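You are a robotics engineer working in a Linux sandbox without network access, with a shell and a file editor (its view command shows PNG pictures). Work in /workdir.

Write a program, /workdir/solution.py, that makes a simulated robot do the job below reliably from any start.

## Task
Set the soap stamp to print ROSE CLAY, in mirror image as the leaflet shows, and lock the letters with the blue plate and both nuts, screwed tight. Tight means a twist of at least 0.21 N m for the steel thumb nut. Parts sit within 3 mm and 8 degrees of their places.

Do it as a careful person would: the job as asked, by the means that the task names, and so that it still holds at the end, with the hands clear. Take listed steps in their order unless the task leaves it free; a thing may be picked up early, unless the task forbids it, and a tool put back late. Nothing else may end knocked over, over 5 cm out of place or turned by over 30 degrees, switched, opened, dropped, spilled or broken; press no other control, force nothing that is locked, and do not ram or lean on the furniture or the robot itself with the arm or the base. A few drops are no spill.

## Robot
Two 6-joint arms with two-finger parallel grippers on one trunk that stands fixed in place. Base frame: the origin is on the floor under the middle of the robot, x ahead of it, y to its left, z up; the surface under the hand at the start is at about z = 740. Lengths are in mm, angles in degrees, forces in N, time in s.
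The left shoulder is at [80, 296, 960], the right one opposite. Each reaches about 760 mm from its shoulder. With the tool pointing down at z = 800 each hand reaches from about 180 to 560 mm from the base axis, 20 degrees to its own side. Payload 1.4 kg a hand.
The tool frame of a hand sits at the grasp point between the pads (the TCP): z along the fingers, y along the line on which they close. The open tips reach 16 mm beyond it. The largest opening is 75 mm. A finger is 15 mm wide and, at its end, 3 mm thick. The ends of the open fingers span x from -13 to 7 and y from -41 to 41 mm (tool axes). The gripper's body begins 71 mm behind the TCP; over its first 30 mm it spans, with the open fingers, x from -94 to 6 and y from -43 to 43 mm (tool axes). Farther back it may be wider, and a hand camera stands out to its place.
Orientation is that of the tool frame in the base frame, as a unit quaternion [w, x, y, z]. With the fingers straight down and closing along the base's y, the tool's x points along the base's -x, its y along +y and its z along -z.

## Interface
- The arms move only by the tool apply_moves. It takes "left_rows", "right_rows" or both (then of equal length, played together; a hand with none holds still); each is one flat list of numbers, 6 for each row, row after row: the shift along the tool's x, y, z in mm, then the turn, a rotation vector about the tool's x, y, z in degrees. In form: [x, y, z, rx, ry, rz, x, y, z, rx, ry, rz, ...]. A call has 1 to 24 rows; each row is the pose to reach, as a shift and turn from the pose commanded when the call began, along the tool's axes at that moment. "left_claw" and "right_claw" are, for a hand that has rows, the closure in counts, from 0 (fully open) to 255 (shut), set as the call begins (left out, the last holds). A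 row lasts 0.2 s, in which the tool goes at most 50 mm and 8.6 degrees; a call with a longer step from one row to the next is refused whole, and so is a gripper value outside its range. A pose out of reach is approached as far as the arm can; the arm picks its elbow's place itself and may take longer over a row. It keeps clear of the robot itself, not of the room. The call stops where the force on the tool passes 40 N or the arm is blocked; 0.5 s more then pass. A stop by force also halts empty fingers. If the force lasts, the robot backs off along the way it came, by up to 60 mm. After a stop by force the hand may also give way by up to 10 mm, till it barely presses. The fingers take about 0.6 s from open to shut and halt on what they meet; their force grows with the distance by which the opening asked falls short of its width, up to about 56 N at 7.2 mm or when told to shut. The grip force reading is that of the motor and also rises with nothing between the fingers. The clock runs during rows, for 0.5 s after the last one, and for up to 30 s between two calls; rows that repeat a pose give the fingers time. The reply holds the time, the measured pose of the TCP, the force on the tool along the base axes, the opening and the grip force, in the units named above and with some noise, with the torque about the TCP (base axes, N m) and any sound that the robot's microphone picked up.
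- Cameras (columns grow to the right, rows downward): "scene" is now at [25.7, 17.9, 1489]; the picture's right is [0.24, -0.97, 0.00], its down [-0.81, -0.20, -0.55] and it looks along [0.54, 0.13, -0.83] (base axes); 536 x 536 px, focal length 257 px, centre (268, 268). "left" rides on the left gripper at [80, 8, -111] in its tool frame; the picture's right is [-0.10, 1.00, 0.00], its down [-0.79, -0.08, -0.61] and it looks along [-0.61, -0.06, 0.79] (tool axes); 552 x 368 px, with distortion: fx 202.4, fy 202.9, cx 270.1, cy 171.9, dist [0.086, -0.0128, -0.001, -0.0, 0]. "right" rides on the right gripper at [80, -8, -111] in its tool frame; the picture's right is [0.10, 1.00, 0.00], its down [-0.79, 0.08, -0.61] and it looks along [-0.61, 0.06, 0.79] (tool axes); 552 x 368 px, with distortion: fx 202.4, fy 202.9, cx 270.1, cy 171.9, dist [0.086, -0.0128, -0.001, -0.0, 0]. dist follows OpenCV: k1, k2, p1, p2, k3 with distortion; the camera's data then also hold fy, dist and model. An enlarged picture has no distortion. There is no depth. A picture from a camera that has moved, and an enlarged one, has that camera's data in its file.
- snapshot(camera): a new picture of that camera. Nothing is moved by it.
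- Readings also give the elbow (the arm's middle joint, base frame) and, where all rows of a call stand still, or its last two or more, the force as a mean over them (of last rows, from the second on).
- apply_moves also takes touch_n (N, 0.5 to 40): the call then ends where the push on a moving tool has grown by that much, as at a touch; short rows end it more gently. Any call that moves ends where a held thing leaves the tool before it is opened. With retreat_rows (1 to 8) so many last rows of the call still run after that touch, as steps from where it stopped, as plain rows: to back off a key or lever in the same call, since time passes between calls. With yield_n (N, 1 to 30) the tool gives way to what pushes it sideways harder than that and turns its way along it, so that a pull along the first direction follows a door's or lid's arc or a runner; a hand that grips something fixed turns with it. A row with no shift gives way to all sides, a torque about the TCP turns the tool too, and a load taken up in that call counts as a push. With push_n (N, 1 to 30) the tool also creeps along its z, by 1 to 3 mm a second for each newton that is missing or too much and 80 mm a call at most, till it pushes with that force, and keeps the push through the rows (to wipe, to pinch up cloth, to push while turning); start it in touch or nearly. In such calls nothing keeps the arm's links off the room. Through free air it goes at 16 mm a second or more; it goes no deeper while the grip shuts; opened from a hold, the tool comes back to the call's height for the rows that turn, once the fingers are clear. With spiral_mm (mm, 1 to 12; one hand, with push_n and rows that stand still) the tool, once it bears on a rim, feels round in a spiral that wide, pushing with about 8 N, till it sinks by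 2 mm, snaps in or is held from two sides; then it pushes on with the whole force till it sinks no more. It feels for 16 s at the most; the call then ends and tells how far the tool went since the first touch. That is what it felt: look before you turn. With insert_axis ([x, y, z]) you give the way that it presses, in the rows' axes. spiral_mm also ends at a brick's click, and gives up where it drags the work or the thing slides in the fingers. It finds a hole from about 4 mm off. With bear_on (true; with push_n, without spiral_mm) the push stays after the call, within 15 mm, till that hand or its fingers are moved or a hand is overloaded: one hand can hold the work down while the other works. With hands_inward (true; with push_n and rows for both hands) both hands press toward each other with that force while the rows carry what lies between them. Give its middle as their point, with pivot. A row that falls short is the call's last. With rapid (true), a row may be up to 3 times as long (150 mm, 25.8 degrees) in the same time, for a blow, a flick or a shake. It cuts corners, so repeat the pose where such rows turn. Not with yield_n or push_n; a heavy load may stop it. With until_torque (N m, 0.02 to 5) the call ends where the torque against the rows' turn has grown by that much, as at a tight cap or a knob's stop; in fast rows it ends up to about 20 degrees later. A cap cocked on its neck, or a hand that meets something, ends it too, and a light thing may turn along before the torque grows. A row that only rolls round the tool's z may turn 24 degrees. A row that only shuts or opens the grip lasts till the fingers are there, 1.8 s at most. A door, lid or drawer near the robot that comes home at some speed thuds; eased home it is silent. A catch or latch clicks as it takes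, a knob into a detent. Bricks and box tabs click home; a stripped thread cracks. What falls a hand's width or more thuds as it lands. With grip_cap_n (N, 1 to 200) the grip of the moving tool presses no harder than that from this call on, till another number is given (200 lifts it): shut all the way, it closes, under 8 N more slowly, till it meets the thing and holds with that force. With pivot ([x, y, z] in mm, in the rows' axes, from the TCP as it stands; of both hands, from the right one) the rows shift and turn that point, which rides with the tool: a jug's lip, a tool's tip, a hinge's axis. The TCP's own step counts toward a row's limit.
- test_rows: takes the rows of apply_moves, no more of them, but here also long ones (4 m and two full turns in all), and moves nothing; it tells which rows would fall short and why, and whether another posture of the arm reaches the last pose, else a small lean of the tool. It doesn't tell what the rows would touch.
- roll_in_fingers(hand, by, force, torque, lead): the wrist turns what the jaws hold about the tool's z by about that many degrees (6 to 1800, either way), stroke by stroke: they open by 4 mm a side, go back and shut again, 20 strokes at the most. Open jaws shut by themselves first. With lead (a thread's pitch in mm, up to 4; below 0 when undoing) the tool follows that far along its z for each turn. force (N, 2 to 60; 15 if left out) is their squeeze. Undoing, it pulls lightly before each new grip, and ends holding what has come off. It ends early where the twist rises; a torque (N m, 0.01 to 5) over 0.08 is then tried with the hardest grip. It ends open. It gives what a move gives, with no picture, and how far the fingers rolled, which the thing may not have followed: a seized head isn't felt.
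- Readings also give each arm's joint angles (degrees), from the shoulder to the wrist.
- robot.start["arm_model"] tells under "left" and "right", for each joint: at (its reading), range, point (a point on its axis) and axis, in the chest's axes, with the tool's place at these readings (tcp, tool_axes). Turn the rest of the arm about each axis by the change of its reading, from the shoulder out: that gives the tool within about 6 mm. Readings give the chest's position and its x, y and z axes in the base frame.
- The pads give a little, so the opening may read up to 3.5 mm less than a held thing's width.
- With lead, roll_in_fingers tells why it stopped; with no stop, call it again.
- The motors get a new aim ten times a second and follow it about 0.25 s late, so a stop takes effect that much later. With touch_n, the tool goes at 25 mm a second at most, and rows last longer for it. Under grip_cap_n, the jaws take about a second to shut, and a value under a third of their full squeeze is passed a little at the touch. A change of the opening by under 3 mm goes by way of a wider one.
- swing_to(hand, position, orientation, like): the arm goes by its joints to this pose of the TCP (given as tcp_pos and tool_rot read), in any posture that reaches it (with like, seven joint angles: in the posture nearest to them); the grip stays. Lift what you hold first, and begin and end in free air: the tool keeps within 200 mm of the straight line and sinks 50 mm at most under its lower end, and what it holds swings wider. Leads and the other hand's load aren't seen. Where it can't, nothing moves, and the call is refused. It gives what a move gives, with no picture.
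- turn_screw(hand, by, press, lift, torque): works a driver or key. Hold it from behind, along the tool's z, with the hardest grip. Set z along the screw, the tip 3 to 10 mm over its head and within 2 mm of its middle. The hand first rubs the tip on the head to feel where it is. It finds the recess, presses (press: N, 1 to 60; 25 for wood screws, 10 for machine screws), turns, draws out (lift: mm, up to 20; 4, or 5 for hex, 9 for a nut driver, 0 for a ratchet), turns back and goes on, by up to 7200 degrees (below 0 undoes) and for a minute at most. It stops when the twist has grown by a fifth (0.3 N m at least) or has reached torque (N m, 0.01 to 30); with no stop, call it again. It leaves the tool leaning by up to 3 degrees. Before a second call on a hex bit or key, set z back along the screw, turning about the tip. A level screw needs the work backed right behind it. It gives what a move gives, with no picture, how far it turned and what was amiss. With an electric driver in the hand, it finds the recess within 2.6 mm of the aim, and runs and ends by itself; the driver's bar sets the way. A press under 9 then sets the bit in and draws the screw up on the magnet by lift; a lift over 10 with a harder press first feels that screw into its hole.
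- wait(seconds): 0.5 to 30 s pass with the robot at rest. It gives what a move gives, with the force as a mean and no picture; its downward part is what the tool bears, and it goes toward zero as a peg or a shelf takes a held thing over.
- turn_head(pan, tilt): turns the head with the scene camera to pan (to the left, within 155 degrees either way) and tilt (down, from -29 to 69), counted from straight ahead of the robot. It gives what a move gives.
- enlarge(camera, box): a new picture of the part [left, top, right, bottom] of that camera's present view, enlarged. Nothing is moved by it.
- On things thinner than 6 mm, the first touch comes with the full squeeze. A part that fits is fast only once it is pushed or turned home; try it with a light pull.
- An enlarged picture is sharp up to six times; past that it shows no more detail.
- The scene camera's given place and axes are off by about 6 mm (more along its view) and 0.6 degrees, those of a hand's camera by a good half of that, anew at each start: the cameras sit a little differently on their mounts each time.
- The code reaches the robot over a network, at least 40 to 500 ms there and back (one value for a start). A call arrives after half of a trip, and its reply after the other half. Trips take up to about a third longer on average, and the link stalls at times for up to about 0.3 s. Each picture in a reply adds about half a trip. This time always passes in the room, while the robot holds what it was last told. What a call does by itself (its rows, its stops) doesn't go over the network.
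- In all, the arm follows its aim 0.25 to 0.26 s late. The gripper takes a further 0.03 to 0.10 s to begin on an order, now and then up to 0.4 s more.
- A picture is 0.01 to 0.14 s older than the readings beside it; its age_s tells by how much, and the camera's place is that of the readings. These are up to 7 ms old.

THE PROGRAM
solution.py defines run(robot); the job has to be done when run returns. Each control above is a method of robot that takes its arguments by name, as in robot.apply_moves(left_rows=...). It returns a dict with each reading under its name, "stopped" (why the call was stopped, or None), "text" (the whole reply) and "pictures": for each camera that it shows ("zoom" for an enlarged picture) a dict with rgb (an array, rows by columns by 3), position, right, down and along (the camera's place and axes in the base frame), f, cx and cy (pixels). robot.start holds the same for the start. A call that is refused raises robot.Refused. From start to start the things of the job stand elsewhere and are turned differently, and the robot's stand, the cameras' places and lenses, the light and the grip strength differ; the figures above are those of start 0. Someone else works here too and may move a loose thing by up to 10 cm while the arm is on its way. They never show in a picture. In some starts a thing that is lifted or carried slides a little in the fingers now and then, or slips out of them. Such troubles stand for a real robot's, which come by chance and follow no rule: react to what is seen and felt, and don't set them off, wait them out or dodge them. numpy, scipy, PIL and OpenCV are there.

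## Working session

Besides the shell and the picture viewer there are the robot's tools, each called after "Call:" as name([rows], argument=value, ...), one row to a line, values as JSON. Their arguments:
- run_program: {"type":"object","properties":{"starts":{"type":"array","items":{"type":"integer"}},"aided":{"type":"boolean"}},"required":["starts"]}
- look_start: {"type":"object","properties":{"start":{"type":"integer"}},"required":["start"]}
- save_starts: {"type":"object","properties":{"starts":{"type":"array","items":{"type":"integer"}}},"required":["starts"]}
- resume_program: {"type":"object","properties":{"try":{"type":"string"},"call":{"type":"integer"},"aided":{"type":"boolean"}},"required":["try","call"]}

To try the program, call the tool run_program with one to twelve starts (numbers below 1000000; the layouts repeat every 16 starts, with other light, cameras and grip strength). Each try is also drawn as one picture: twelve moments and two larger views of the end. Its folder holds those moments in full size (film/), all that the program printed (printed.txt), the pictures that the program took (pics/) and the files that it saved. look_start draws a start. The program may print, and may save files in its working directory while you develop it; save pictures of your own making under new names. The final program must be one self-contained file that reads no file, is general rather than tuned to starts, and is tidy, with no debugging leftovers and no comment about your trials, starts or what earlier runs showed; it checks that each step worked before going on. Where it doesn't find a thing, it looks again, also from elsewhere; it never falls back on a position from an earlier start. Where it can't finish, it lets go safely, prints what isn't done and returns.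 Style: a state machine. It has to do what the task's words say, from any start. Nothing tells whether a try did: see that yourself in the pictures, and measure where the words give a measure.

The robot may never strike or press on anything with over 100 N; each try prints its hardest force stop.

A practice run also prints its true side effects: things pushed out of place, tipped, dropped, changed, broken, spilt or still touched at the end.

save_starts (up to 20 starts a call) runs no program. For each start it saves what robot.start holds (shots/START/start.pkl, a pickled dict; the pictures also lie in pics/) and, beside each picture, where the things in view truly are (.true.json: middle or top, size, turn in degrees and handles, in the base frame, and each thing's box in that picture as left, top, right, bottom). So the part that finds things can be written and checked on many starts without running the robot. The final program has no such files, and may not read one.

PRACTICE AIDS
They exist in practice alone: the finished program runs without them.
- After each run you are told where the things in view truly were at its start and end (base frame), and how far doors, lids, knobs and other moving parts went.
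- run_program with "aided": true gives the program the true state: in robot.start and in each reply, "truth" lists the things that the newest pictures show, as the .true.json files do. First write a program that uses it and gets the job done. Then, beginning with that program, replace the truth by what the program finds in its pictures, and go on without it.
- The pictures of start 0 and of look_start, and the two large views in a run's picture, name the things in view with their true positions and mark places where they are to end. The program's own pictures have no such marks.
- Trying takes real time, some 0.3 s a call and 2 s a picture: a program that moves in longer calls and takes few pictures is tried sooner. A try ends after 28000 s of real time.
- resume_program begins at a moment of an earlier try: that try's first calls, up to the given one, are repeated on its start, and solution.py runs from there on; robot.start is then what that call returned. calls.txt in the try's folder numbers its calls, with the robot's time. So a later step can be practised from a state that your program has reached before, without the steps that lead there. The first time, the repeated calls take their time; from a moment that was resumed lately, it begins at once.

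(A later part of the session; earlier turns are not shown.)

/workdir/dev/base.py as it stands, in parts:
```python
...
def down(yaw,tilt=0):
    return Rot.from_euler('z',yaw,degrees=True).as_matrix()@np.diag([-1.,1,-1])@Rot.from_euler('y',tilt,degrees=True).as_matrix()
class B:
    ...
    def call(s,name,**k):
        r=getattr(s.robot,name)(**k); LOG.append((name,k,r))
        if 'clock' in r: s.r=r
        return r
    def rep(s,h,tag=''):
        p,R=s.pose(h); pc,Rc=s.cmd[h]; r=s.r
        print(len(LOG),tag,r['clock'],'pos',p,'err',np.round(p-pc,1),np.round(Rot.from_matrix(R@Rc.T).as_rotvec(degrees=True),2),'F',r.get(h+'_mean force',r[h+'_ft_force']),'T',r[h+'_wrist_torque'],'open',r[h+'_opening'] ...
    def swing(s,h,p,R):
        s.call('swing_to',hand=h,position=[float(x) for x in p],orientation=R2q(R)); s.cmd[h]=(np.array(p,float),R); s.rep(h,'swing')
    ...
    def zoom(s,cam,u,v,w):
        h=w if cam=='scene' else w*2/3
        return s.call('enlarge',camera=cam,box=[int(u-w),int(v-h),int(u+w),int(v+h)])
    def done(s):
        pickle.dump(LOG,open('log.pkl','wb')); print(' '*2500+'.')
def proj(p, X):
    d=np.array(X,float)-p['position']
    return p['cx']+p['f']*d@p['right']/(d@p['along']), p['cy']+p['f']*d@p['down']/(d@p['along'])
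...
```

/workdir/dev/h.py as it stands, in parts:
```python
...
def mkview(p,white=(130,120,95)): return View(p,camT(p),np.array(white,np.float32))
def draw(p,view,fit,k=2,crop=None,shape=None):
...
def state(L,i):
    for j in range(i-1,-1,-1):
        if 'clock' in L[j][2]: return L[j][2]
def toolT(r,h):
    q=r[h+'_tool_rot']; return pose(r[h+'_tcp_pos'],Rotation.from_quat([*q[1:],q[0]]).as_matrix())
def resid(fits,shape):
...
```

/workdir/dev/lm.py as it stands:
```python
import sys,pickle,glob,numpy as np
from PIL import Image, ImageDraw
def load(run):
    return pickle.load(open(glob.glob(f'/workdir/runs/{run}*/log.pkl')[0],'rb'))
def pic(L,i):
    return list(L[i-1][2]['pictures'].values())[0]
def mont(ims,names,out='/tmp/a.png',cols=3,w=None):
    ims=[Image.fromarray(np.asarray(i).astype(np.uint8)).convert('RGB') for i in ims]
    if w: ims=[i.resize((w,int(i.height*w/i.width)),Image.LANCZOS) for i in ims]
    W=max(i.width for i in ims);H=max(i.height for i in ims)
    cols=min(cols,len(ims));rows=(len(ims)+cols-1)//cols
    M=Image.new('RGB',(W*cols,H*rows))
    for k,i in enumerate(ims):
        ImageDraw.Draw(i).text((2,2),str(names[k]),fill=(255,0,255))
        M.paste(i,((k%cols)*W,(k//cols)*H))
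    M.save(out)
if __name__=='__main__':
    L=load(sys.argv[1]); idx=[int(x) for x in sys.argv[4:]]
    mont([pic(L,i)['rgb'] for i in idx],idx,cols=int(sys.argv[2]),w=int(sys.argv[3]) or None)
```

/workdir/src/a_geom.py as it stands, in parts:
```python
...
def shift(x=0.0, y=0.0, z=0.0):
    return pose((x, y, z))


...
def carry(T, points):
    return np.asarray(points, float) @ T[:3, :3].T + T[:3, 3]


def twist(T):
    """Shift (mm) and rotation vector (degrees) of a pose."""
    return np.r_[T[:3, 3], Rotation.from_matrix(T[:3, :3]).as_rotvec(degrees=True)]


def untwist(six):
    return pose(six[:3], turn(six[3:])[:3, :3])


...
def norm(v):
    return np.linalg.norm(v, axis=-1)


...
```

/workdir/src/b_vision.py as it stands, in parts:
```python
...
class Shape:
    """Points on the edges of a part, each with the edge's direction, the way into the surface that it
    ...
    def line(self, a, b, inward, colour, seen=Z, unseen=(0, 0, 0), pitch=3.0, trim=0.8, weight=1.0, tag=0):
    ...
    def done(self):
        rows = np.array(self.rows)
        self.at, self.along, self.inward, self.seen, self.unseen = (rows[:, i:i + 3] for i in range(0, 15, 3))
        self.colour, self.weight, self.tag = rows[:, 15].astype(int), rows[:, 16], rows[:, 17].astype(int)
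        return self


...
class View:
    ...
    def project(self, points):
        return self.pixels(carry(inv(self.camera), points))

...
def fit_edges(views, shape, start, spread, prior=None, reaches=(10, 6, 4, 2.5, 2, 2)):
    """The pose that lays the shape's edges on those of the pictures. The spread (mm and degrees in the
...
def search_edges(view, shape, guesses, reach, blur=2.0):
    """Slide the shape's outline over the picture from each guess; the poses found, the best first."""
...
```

View /tmp/a.png

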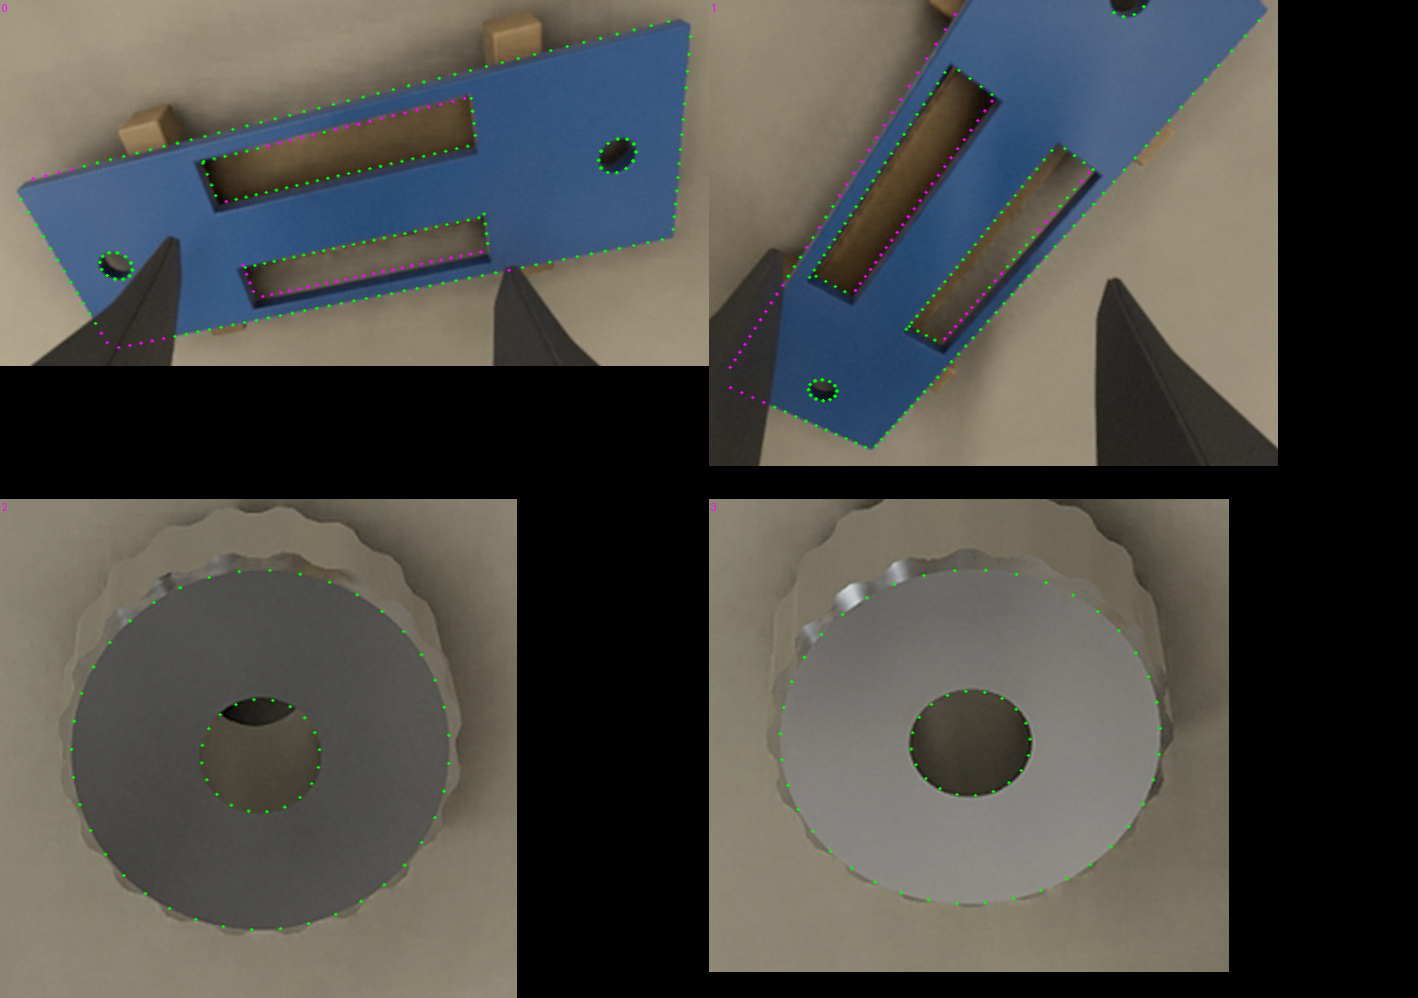

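View /tmp/b.png

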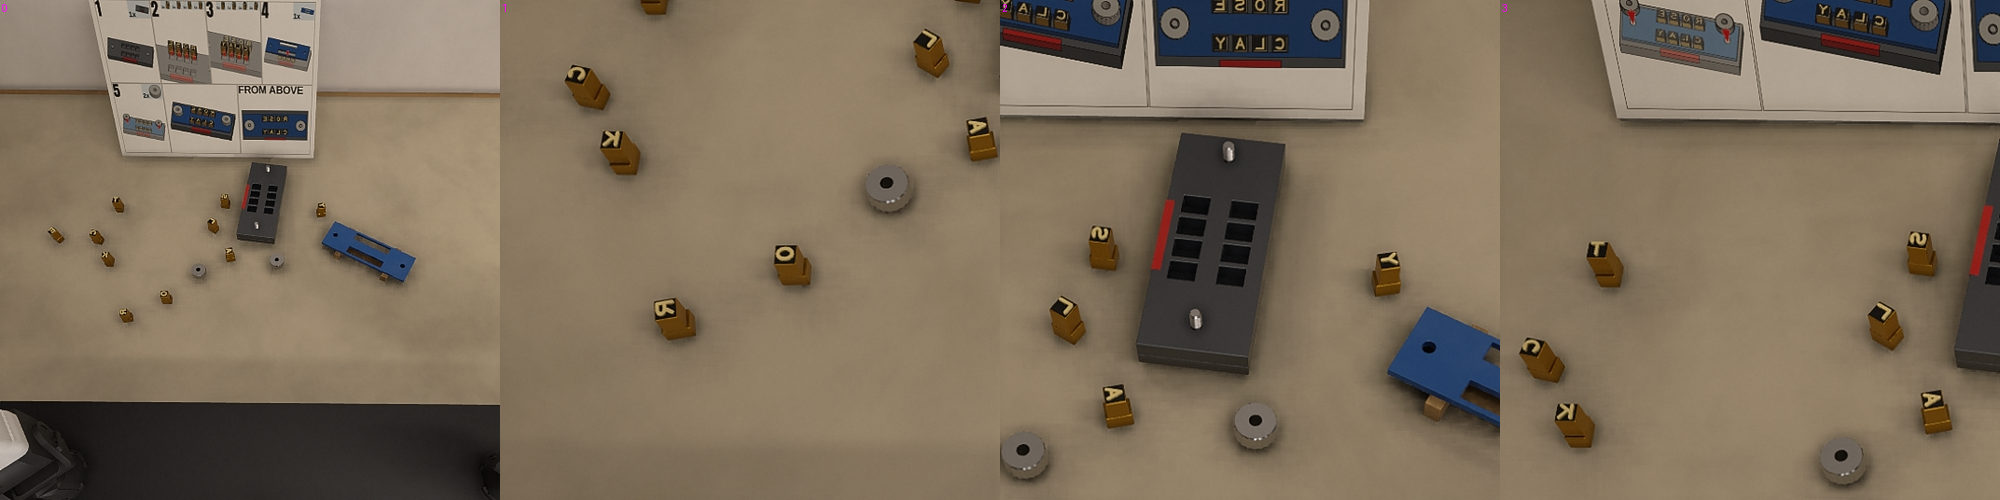

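```bash
cd /workdir; cat > /tmp/t.py <<'EOF'
exec(open('/workdir/dev/h.py').read())
from scipy.optimize import least_squares
def fingers(op,g):
    t0,tk,t2,xt,sl,xo,ztip=g; s=Shape(); h=op/2; o=dict(pitch=2,seen=X,trim=0)
    for a in (1,-1):
        s.line((xo,a*(h+t0),13),(xo,a*(h+tk),-8),-a*Y,DARK,tag=1,**o)
        s.line((xo,a*(h+tk+(t2-tk)*.15),-12),(xo,a*(h+t2),-35),-a*Y,DARK,tag=2,**o)
        s.line((xt-sl*2,a*h,14),(xt-sl*40,a*h,-24),a*Y,DARK,tag=3,**{**o,'seen':-a*Y})
        s.line((xo,a*(h+.6),ztip),(xo,a*(h+2),ztip),-Z,DARK,tag=4,weight=4,**{**o,'pitch':.7})
    return s.done()
sets={'s1':[('004',k,'left') for k in (7,10,19,22)]+[('006',14,'left'),('006',16,'left')],'s4':[('007',k,'right') for k in (49,51,53)]}
Ls={r:load(r) for r in ('004','006','007')}
g=np.array([3.2,6.5,14,-4.5,.84,6,16])
data=[]
for key,items in sets.items():
    for r,i,h in items:
        L=Ls[r]; st=state(L,i); p=pic(L,i); v=mkview(p); v.camera=inv(toolT(st,h))@v.camera
        data.append((key,p,v,st[h+'_opening']))
print(data[0][2].camera,data[-1][2].camera)
Ts={}
for key,p,v,op in data:
    if key not in Ts: Ts[key]=search_edges(v,fingers(op,g),[shift(*(np.array([-.6,0,.8])*d)) for d in (-6,-3,0,3,6)],30,1.5)[0][1]; print(Ts[key][:3,3])
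for it,rc in enumerate([(12,10),(8,6),(5,4),(3,3),(3,2)]):
    fits=[fit_edges([v],fingers(op,g),Ts[key],[.001]*6,reaches=rc[:1]) for key,p,v,op in data]
    def res(x):
        gg=np.r_[x[:5],g[5:]]; r=[]
        for f,(key,p,v,op) in zip(fits,data):
            k=list(sets).index(key); S=fingers(op,gg)
            if len(S.at)!=len(fingers(op,g).at): S=fingers(op,g)
            _,index,at,normal,offset,strength=f.notes[0]
            r.append((((v.project(carry(untwist(x[5+6*k:11+6*k]),S.at[index]))-at)*normal).sum(1)-offset)*(strength>.05)*S.weight[index]**.5)
        return np.concatenate(r+[x[8:11]/.1,x[14:17]/.1])
    s=least_squares(res,np.r_[g[:5],twist(Ts['s1']),twist(Ts['s4'])],loss='cauchy',f_scale=rc[1]/3); g[:5]=s.x[:5]
    Ts={'s1':untwist(s.x[5:11]),'s4':untwist(s.x[11:17])}; print(s.x)
mont([draw(data[k][1],data[k][2],fits[k],k=1.5) for k in (1,4,5,7)],range(4),cols=2,w=600)
EOF
python3 /tmp/t.py
```

```text
Still running in the background as job /tmp/bash_jobs.1000/c67936681bfb (pid 1496).
```

View /tmp/a.png

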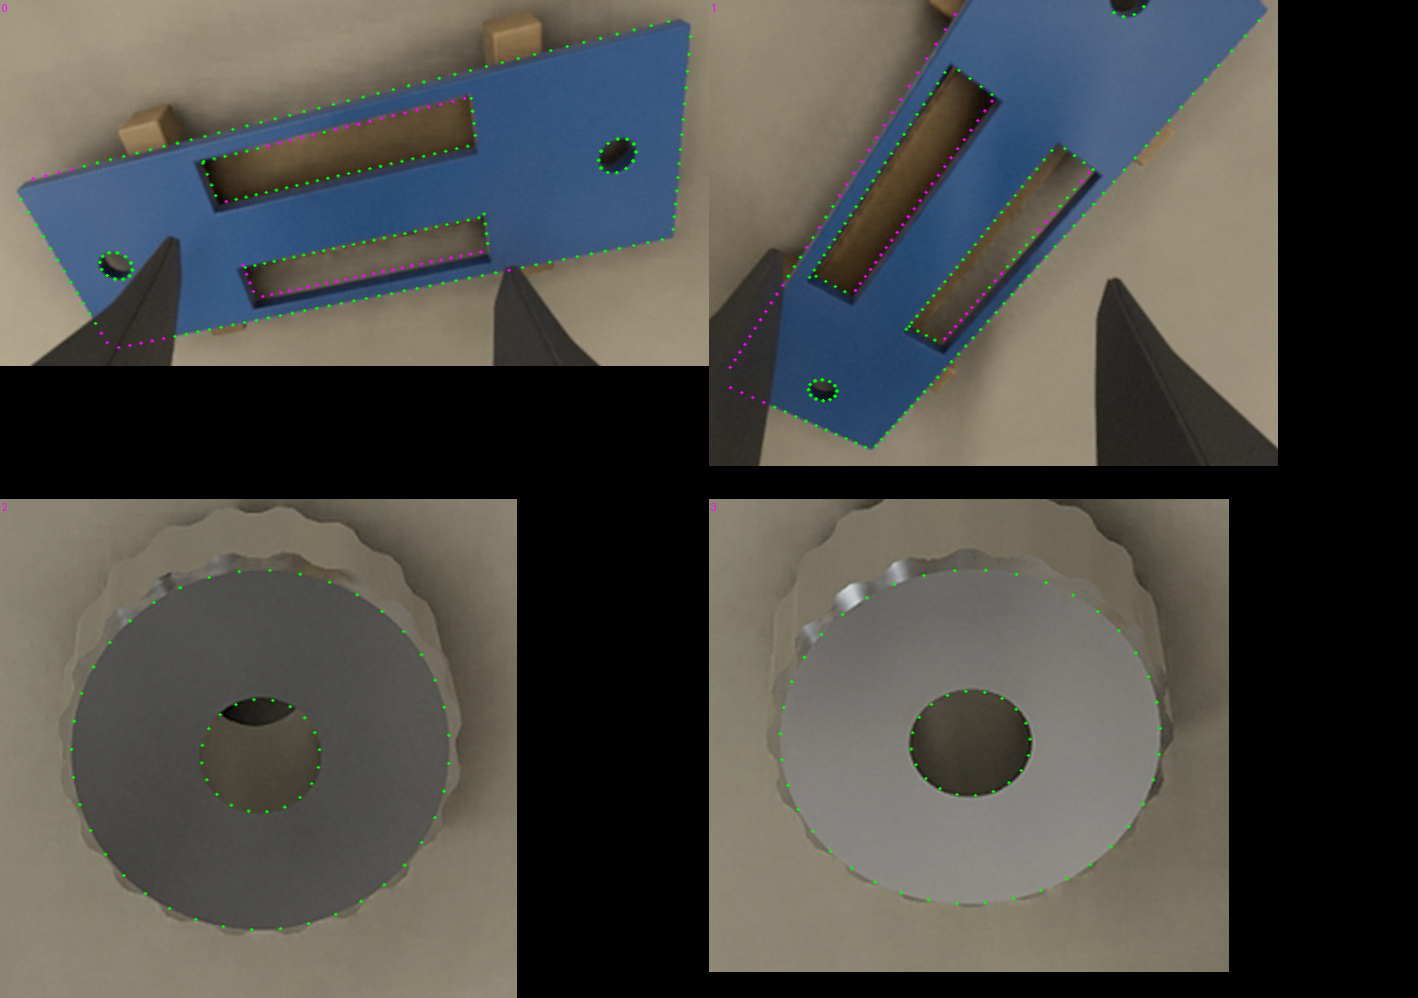

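```bash
kill -- -$(cat /tmp/bash_jobs.1000/c67936681bfb/pid); cd /workdir; sed -i "s/print(' '\*2500+'.')/print('\\\\n'*3000)/" dev/base.py; cat > dev/exp.py <<'EOF'
def exp(b,robot):
    b.swing('right',[250,-480,960],down(0))
    b.swing('left',[250,480,960],down(0))
    b.call('turn_head',pan=4,tilt=58)
    p=b.call('snapshot',camera='scene')['pictures']['scene']
    G=np.array([proj(p,[x,y,750]) for x in (190,770) for y in (-430,530)])
    lo,hi=G.min(0),G.max(0); w=p['f']*.19
    for v in np.linspace(lo[1]+w,hi[1]-w,2):
        for u in np.linspace(lo[0]+w,hi[0]-w,4): b.zoom('scene',u,v,w)
    for c in (0,170):
        b.call('apply_moves',left_rows=[0]*18,right_rows=[0]*18,left_claw=c,right_claw=c)
        for h in ('left','right'): b.zoom(h,270,172,90)
EOF
cat dev/base.py dev/exp.py > solution.py
```

```text
(no output)
```

Call:
run_program(starts=[2,5,8,11,13,14], aided=true)

```text
start 2: the program ran to its end; ended at 10 s after 18 calls; force stops 0; side effects: none; picture: runs/008_start2/film.png
truly, at the start (base frame, mm): stamp holder middle [526.0, 64.0, 759.0], turned -93.0 degrees; letter r block middle [500.0, -113.0, 755.0], turned -176.0 degrees; letter s block middle [426.0, -123.0, 755.0], turned 165.0 degrees; letter e block middle [437.0, -74.0, 755.0], turned 57.0 degrees; letter c block middle [508.0, 219.0, 755.0], turned 13.0 degrees; letter l block middle [407.0, 39.0, 755.0], turned 172.0 degrees; letter a block middle [559.0, 338.0, 755.0], turned 99.0 degrees; letter y block middle [727.0, 289.0, 755.0], turned -134.0 degrees; keeper plate middle [581.0, -211.0, 759.0], turned -105.0 degrees; steel thumb nut middle [621.0, -29.0, 749.0], turned -97.0 degrees; steel thumb nut middle [471.0, -316.0, 749.0], turned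 -90.0 degrees; letter k block middle [468.0, 295.0, 755.0], turned -90.0 degrees; plate rest middle [581.0, -211.0, 748.0], turned -105.0 degrees; letter t block middle [598.0, 295.0, 755.0], turned -90.0 degrees
truly, at the end (base frame, mm): stamp holder middle [526.0, 64.0, 759.0], turned -93.0 degrees; letter r block middle [500.0, -113.0, 755.0], turned -176.0 degrees; letter o block middle [610.0, 44.0, 755.0], turned -92.0 degrees; letter s block middle [426.0, -123.0, 755.0], turned 165.0 degrees; letter e block middle [437.0, -74.0, 755.0], turned 57.0 degrees; letter c block middle [508.0, 219.0, 755.0], turned 13.0 degrees; letter l block middle [407.0, 39.0, 755.0], turned 172.0 degrees; letter a block middle [559.0, 338.0, 755.0], turned 99.0 degrees; letter y block middle [727.0, 289.0, 755.0], turned -134.0 degrees; keeper plate middle [581.0, -211.0, 759.0], turned -105.0 degrees; steel thumb nut middle [621.0, -29.0, 749.0], turned -97.0 degrees; steel thumb nut middle [471.0, -316.0, 749.0], turned -90.0 degrees; letter t block middle [598.0, 295.0, 755.0], turned -90.0 degrees

start 5: the program ran to its end; ended at 9 s after 18 calls; force stops 0; side effects: none; picture: runs/008_start5/film.png
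truly, at the start (base frame, mm): stamp holder middle [423.0, -97.0, 759.0], turned -18.0 degrees; letter r block middle [449.0, 106.0, 755.0], turned -7.0 degrees; letter o block middle [642.0, 429.0, 755.0], turned 156.0 degrees; letter s block middle [537.0, 116.0, 755.0], turned 79.0 degrees; letter e block middle [628.0, 200.0, 755.0], turned 27.0 degrees; letter c block middle [568.0, 256.0, 755.0], turned -11.0 degrees; letter l block middle [614.0, 269.0, 755.0], turned 166.0 degrees; letter a block middle [522.0, 316.0, 755.0], turned -159.0 degrees; letter y block middle [502.0, 74.0, 755.0], turned -161.0 degrees; keeper plate middle [624.0, -56.0, 759.0], turned -105.0 degrees; steel thumb nut middle [522.0, 174.0, 749.0], turned -115.0 degrees; steel thumb nut middle [380.0, -202.0, 749.0], turned 149.0 degrees; letter k block middle [468.0, 345.0, 755.0], turned -90.0 degrees; plate rest middle [624.0, -56.0, 748.0], turned -105.0 degrees; letter t block middle [598.0, 345.0, 755.0], turned -90.0 degrees
truly, at the end (base frame, mm): stamp holder middle [423.0, -97.0, 759.0], turned -18.0 degrees; letter r block middle [449.0, 106.0, 755.0], turned -7.0 degrees; letter o block middle [642.0, 429.0, 755.0], turned 156.0 degrees; letter s block middle [537.0, 116.0, 755.0], turned 79.0 degrees; letter e block middle [628.0, 200.0, 755.0], turned 27.0 degrees; letter c block middle [568.0, 256.0, 755.0], turned -11.0 degrees; letter l block middle [614.0, 269.0, 755.0], turned 166.0 degrees; letter a block middle [522.0, 316.0, 755.0], turned -159.0 degrees; letter y block middle [502.0, 74.0, 755.0], turned -161.0 degrees; keeper plate middle [624.0, -56.0, 759.0], turned -105.0 degrees; steel thumb nut middle [522.0, 174.0, 749.0], turned -115.0 degrees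; steel thumb nut middle [380.0, -202.0, 749.0], turned 149.0 degrees; letter k block middle [468.0, 345.0, 755.0], turned -90.0 degrees; letter t block middle [598.0, 345.0, 755.0], turned -90.0 degrees

start 8: the program ran to its end; ended at 8 s after 18 calls; force stops 0; side effects: none; picture: runs/008_start8/film.png
truly, at the start (base frame, mm): stamp holder middle [449.0, -121.0, 759.0], turned 65.0 degrees; letter r block middle [697.0, 307.0, 755.0], turned -123.0 degrees; letter o block middle [439.0, 163.0, 755.0], turned 97.0 degrees; letter s block middle [472.0, 119.0, 755.0], turned -125.0 degrees; letter c block middle [537.0, 305.0, 755.0], turned 166.0 degrees; letter l block middle [348.0, 35.0, 755.0], turned 44.0 degrees; letter a block middle [550.0, 123.0, 755.0], turned 121.0 degrees; keeper plate middle [581.0, -199.0, 759.0], turned -92.0 degrees; steel thumb nut middle [485.0, -343.0, 749.0], turned 54.0 degrees; steel thumb nut middle [562.0, -61.0, 749.0], turned -42.0 degrees; letter k block middle [468.0, 295.0, 755.0], turned -90.0 degrees; plate rest middle [581.0, -199.0, 748.0], turned -92.0 degrees; letter t block middle [598.0, 295.0, 755.0], turned -90.0 degrees
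truly, at the end (base frame, mm): stamp holder middle [449.0, -121.0, 759.0], turned 65.0 degrees; letter r block middle [697.0, 307.0, 755.0], turned -123.0 degrees; letter o block middle [439.0, 163.0, 755.0], turned 97.0 degrees; letter s block middle [472.0, 119.0, 755.0], turned -125.0 degrees; letter e block middle [607.0, 195.0, 755.0], turned -69.0 degrees; letter c block middle [537.0, 305.0, 755.0], turned 166.0 degrees; letter l block middle [348.0, 35.0, 755.0], turned 44.0 degrees; letter a block middle [550.0, 123.0, 755.0], turned 121.0 degrees; letter y block middle [596.0, 139.0, 755.0], turned -145.0 degrees; keeper plate middle [581.0, -199.0, 759.0], turned -92.0 degrees; steel thumb nut middle [485.0, -343.0, 749.0], turned 54.0 degrees; steel thumb nut middle [562.0, -61.0, 749.0], turned -42.0 degrees; letter k block middle [468.0, 295.0, 755.0], turned -90.0 degrees; letter t block middle [598.0, 295.0, 755.0], turned -90.0 degrees

start 11: the program ran to its end; ended at 8 s after 18 calls; force stops 0; side effects: none; picture: runs/008_start11/film.png
truly, at the start (base frame, mm): stamp holder middle [503.0, 94.0, 759.0], turned -4.0 degrees; letter r block middle [523.0, 290.0, 755.0], turned -42.0 degrees; letter s block middle [414.0, -91.0, 755.0], turned -96.0 degrees; letter e block middle [473.0, -54.0, 755.0], turned -167.0 degrees; letter c block middle [683.0, 3.0, 755.0], turned -57.0 degrees; letter l block middle [356.0, 183.0, 755.0], turned -41.0 degrees; letter a block middle [492.0, -10.0, 755.0], turned -135.0 degrees; letter y block middle [512.0, -58.0, 755.0], turned 56.0 degrees; keeper plate middle [599.0, -217.0, 759.0], turned -75.0 degrees; steel thumb nut middle [602.0, -39.0, 749.0], turned -62.0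 degrees; steel thumb nut middle [471.0, -266.0, 749.0], turned -24.0 degrees; letter k block middle [468.0, 245.0, 755.0], turned -90.0 degrees; letter t block middle [598.0, 245.0, 755.0], turned -90.0 degrees
truly, at the end (base frame, mm): stamp holder middle [503.0, 94.0, 759.0], turned -4.0 degrees; letter r block middle [523.0, 290.0, 755.0], turned -42.0 degrees; letter o block middle [679.0, -45.0, 755.0], turned -87.0 degrees; letter s block middle [414.0, -91.0, 755.0], turned -96.0 degrees; letter e block middle [473.0, -54.0, 755.0], turned -167.0 degrees; letter c block middle [683.0, 3.0, 755.0], turned -57.0 degrees; letter l block middle [356.0, 183.0, 755.0], turned -41.0 degrees; letter a block middle [492.0, -10.0, 755.0], turned -135.0 degrees; letter y block middle [512.0, -58.0, 755.0], turned 56.0 degrees; keeper plate middle [599.0, -217.0, 759.0], turned -75.0 degrees; steel thumb nut middle [602.0, -39.0, 749.0], turned -62.0 degrees; steel thumb nut middle [471.0, -266.0, 749.0], turned -24.0 degrees; letter k block middle [468.0, 245.0, 755.0], turned -90.0 degrees

start 13: the program ran to its end; ended at 7 s after 18 calls; force stops 0; side effects: none; picture: runs/008_start13/film.png
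truly, at the start (base frame, mm): stamp holder middle [322.0, -101.0, 759.0], turned 172.0 degrees; letter r block middle [445.0, 101.0, 755.0], turned 21.0 degrees; letter o block middle [645.0, 73.0, 755.0], turned 29.0 degrees; letter s block middle [467.0, 63.0, 755.0], turned 108.0 degrees; letter e block middle [606.0, 276.0, 755.0], turned 150.0 degrees; letter c block middle [492.0, 118.0, 755.0], turned -103.0 degrees; letter l block middle [537.0, 247.0, 755.0], turned 65.0 degrees; letter a block middle [562.0, 377.0, 755.0], turned -145.0 degrees; letter y block middle [711.0, 352.0, 755.0], turned 60.0 degrees; keeper plate middle [573.0, 10.0, 759.0], turned -82.0 degrees; steel thumb nut middle [416.0, 44.0, 749.0], turned -140.0 degrees; steel thumb nut middle [467.0, 209.0, 749.0], turned 11.0 degrees; letter k block middle [468.0, 345.0, 755.0], turned -90.0 degrees; plate rest middle [573.0, 10.0, 748.0], turned -82.0 degrees; letter t block middle [598.0, 345.0, 755.0], turned -90.0 degrees
truly, at the end (base frame, mm): stamp holder middle [322.0, -101.0, 759.0], turned 172.0 degrees; letter r block middle [445.0, 101.0, 755.0], turned 21.0 degrees; letter o block middle [645.0, 73.0, 755.0], turned 29.0 degrees; letter s block middle [467.0, 63.0, 755.0], turned 108.0 degrees; letter e block middle [606.0, 276.0, 755.0], turned 150.0 degrees; letter c block middle [492.0, 118.0, 755.0], turned -103.0 degrees; letter l block middle [537.0, 247.0, 755.0], turned 65.0 degrees; letter a block middle [562.0, 377.0, 755.0], turned -145.0 degrees; letter y block middle [711.0, 352.0, 755.0], turned 60.0 degrees; keeper plate middle [573.0, 10.0, 759.0], turned -82.0 degrees; steel thumb nut middle [416.0, 44.0, 749.0], turned -140.0 degrees; steel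 thumb nut middle [467.0, 209.0, 749.0], turned 11.0 degrees; letter k block middle [468.0, 345.0, 755.0], turned -90.0 degrees; letter t block middle [598.0, 345.0, 755.0], turned -90.0 degrees

start 14: the program ran to its end; ended at 11 s after 18 calls; force stops 0; side effects: none; picture: runs/008_start14/film.png
truly, at the start (base frame, mm): stamp holder middle [457.0, 39.0, 759.0], turned 90.0 degrees; letter r block middle [531.0, 168.0, 755.0], turned 85.0 degrees; letter o block middle [623.0, 48.0, 755.0], turned 53.0 degrees; letter s block middle [590.0, -48.0, 755.0], turned -179.0 degrees; letter e block middle [648.0, 96.0, 755.0], turned 51.0 degrees; letter c block middle [674.0, 37.0, 755.0], turned 6.0 degrees; letter l block middle [491.0, 201.0, 755.0], turned -83.0 degrees; letter a block middle [430.0, 249.0, 755.0], turned -151.0 degrees; letter y block middle [356.0, 101.0, 755.0], turned 52.0 degrees; keeper plate middle [545.0, -194.0, 759.0], turned -65.0 degrees; steel thumb nut middle [644.0, -122.0, 749.0], turned -15.0 degrees; steel thumb nut middle [363.0, -223.0, 749.0], turned 131.0 degrees; letter k block middle [468.0, 295.0, 755.0], turned -90.0 degrees; plate rest middle [545.0, -194.0, 748.0], turned -65.0 degrees; letter t block middle [598.0, 295.0, 755.0], turned -90.0 degrees
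truly, at the end (base frame, mm): stamp holder middle [457.0, 39.0, 759.0], turned 90.0 degrees; letter r block middle [531.0, 168.0, 755.0], turned 85.0 degrees; letter o block middle [623.0, 48.0, 755.0], turned 53.0 degrees; letter s block middle [590.0, -48.0, 755.0], turned -179.0 degrees; letter e block middle [648.0, 96.0, 755.0], turned 51.0 degrees; letter c block middle [674.0, 37.0, 755.0], turned 6.0 degrees; letter l block middle [491.0, 201.0, 755.0], turned -83.0 degrees; letter a block middle [430.0, 249.0, 755.0], turned -151.0 degrees; letter y block middle [356.0, 101.0, 755.0], turned 52.0 degrees; keeper plate middle [545.0, -194.0, 759.0], turned -65.0 degrees; steel thumb nut middle [644.0, -122.0, 749.0], turned -15.0 degrees; steel thumb nut middle [363.0, -223.0, 749.0], turned 131.0 degrees; letter k block middle [468.0, 295.0, 755.0], turned -90.0 degrees; letter t block middle [598.0, 295.0, 755.0], turned -90.0 degrees
```

```bash
ls /workdir/runs
```

```text
002_start0
003_start0
004_start1
005_start1
006_start1
007_start4
008_start11
008_start13
008_start14
008_start2
008_start5
008_start8
```

```bash
cd /workdir; cat > /tmp/t.py <<'EOF'
exec(open('/workdir/dev/h.py').read())
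def fingers(op,g):
    t0,tk,t2,t3,xt,sl,xo,ztip=g; s=Shape(); h=op/2; o=dict(seen=X,trim=0)
    def ln(a,b,n,*r,**k): s.line(a,b,*r,pitch=norm(np.subtract(a,b))/n,**{**o,**k})
    for a in (1,-1):
        ln((xo,a*(h+t0),13),(xo,a*(h+tk),-8),10,-a*Y,DARK,tag=1)
        ln((xo,a*(h+t2),-14),(xo,a*(h+t3),-30),8,-a*Y,DARK,tag=2)
        ln((xt-sl*3,a*h,13),(xt-sl*36,a*h,-20),16,a*Y,DARK,tag=3,seen=-a*Y)
        ln((xo,a*(h+.6),ztip),(xo,a*(h+2),ztip),2,-Z,DARK,tag=4,weight=4)
    return s.done()
g=np.array([3.2,6.5,8,13,-4.5,.84,6,16]); data=[]; Ts={}
for s in (2,5,8,11,13,14):
    L=pickle.load(open(f'/workdir/runs/008_start{s}/log.pkl','rb'))
    for i in (14,15,17,18):
        h=L[i-1][1]['camera']; st=state(L,i); p=pic(L,i); v=mkview(p); v.camera=inv(toolT(st,h))@v.camera; op=st[h+'_opening']
        data.append(((s,h),p,v,op))
        if (s,h) not in Ts: Ts[s,h]=search_edges(v,fingers(op,g),[shift(*(np.array([-.6,0,.8])*d)) for d in (-8,-6,-4,-2,0,2,4,6,8)],45,2)[0][1]
keys=list(Ts); NG=6
for rc in (12,10,8,6,5,4,3,3,2,2):
    A=[];B=[];fits=[]
    for key,p,v,op in data:
        S=fingers(op,g); T=Ts[key]; f=fit_edges([v],S,T,[1e-4]*6,reaches=(rc,)); fits.append(f)
        _,index,at,normal,offset,strength=f.notes[0]
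        J=np.zeros((len(index),NG+6*len(keys)))
        for k in range(NG): J[:,k]=((v.project(carry(T,fingers(op,g+.01*np.eye(8)[k]).at[index]))-at)*normal).sum(1)*100
        for k in range(6): J[:,NG+6*keys.index(key)+k]=((v.project(carry(T@untwist(.01*np.eye(6)[k]),S.at[index]))-at)*normal).sum(1)*100
        w=(S.weight[index]*(strength>.05))**.5/(1+(offset/(rc/2))**2); A.append(J*w[:,None]); B.append(offset*w)
    A=np.vstack(A);B=np.concatenate(B); P=np.r_[np.zeros(NG),np.tile([0,0,0,1,1,1],len(keys))/.1**2]+1e-4
    x0=np.r_[np.zeros(NG),np.concatenate([twist(Ts[k]) for k in keys])]
    x=np.linalg.solve(A.T@A+np.diag(P),A.T@B-P*x0); g[:NG]+=x[:NG]
    for j,k in enumerate(keys): Ts[k]=Ts[k]@untwist(x[NG+6*j:NG+6*j+6])
print(g,resid(fits,S))
for k in keys: print(k,twist(Ts[k]))
print(np.mean([twist(Ts[k]) for k in keys],0)); print(data[0][2].camera,data[1][2].camera, [d[3] for d in data[:4]])
mont([draw(data[k][1],data[k][2],fits[k],k=1.5) for k in (0,3,13,22)],range(4),cols=2,w=600)
EOF
timeout 300 python3 /tmp/t.py
```

```text
[ 3.27  7.01  8.83 15.47 -7.33  0.71  6.   16.  ] {1: (-0.01, 0.13, 480), 2: (-0.01, 0.18, 276), 3: (0.05, 0.2, 625), 4: (0.02, 0.44, 93)}
(2, 'left') [ 1.09  2.86 -8.15 -0.12  0.01 -0.02]
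(2, 'right') [ 2.99  0.23 -6.27  0.    0.07 -0.02]
(5, 'left') [ 2.14  2.45 -2.72 -0.1  -0.01 -0.06]
(5, 'right') [ 1.69  0.27 -4.36 -0.02  0.   -0.11]
(8, 'left') [ 0.26  0.09 -2.04  0.08 -0.02  0.11]
(8, 'right') [ 0.47 -1.53 -4.54  0.04 -0.04  0.09]
(11, 'left') [ 0.25 -1.31 -5.39 -0.21  0.02  0.01]
(11, 'right') [ 1.03  3.05 -1.13 -0.05  0.06  0.06]
(13, 'left') [ 1.93 -2.52 -5.94  0.1  -0.06 -0.06]
(13, 'right') [ 0.44 -1.41 -1.01  0.06 -0.01  0.03]
(14, 'left') [-1.75 -1.27 -0.41  0.15 -0.03 -0.  ]
(14, 'right') [-0.82  1.8  -0.86 -0.06 -0.03 -0.08]
[ 0.81  0.23 -3.57 -0.01 -0.   -0.01]
[[  -0.1    -0.79   -0.61   81.33]
 [   1.     -0.08   -0.06    9.09]
 [   0.     -0.61    0.79 -111.06]
 [   0.      0.      0.      1.  ]] [[   0.1    -0.79   -0.61   80.82]
 [   1.      0.08    0.06   -7.69]
 [   0.     -0.61    0.79 -111.13]
 [   0.      0.      0.      1.  ]] [75.0, 75.0, 25.2, 25.0]
```

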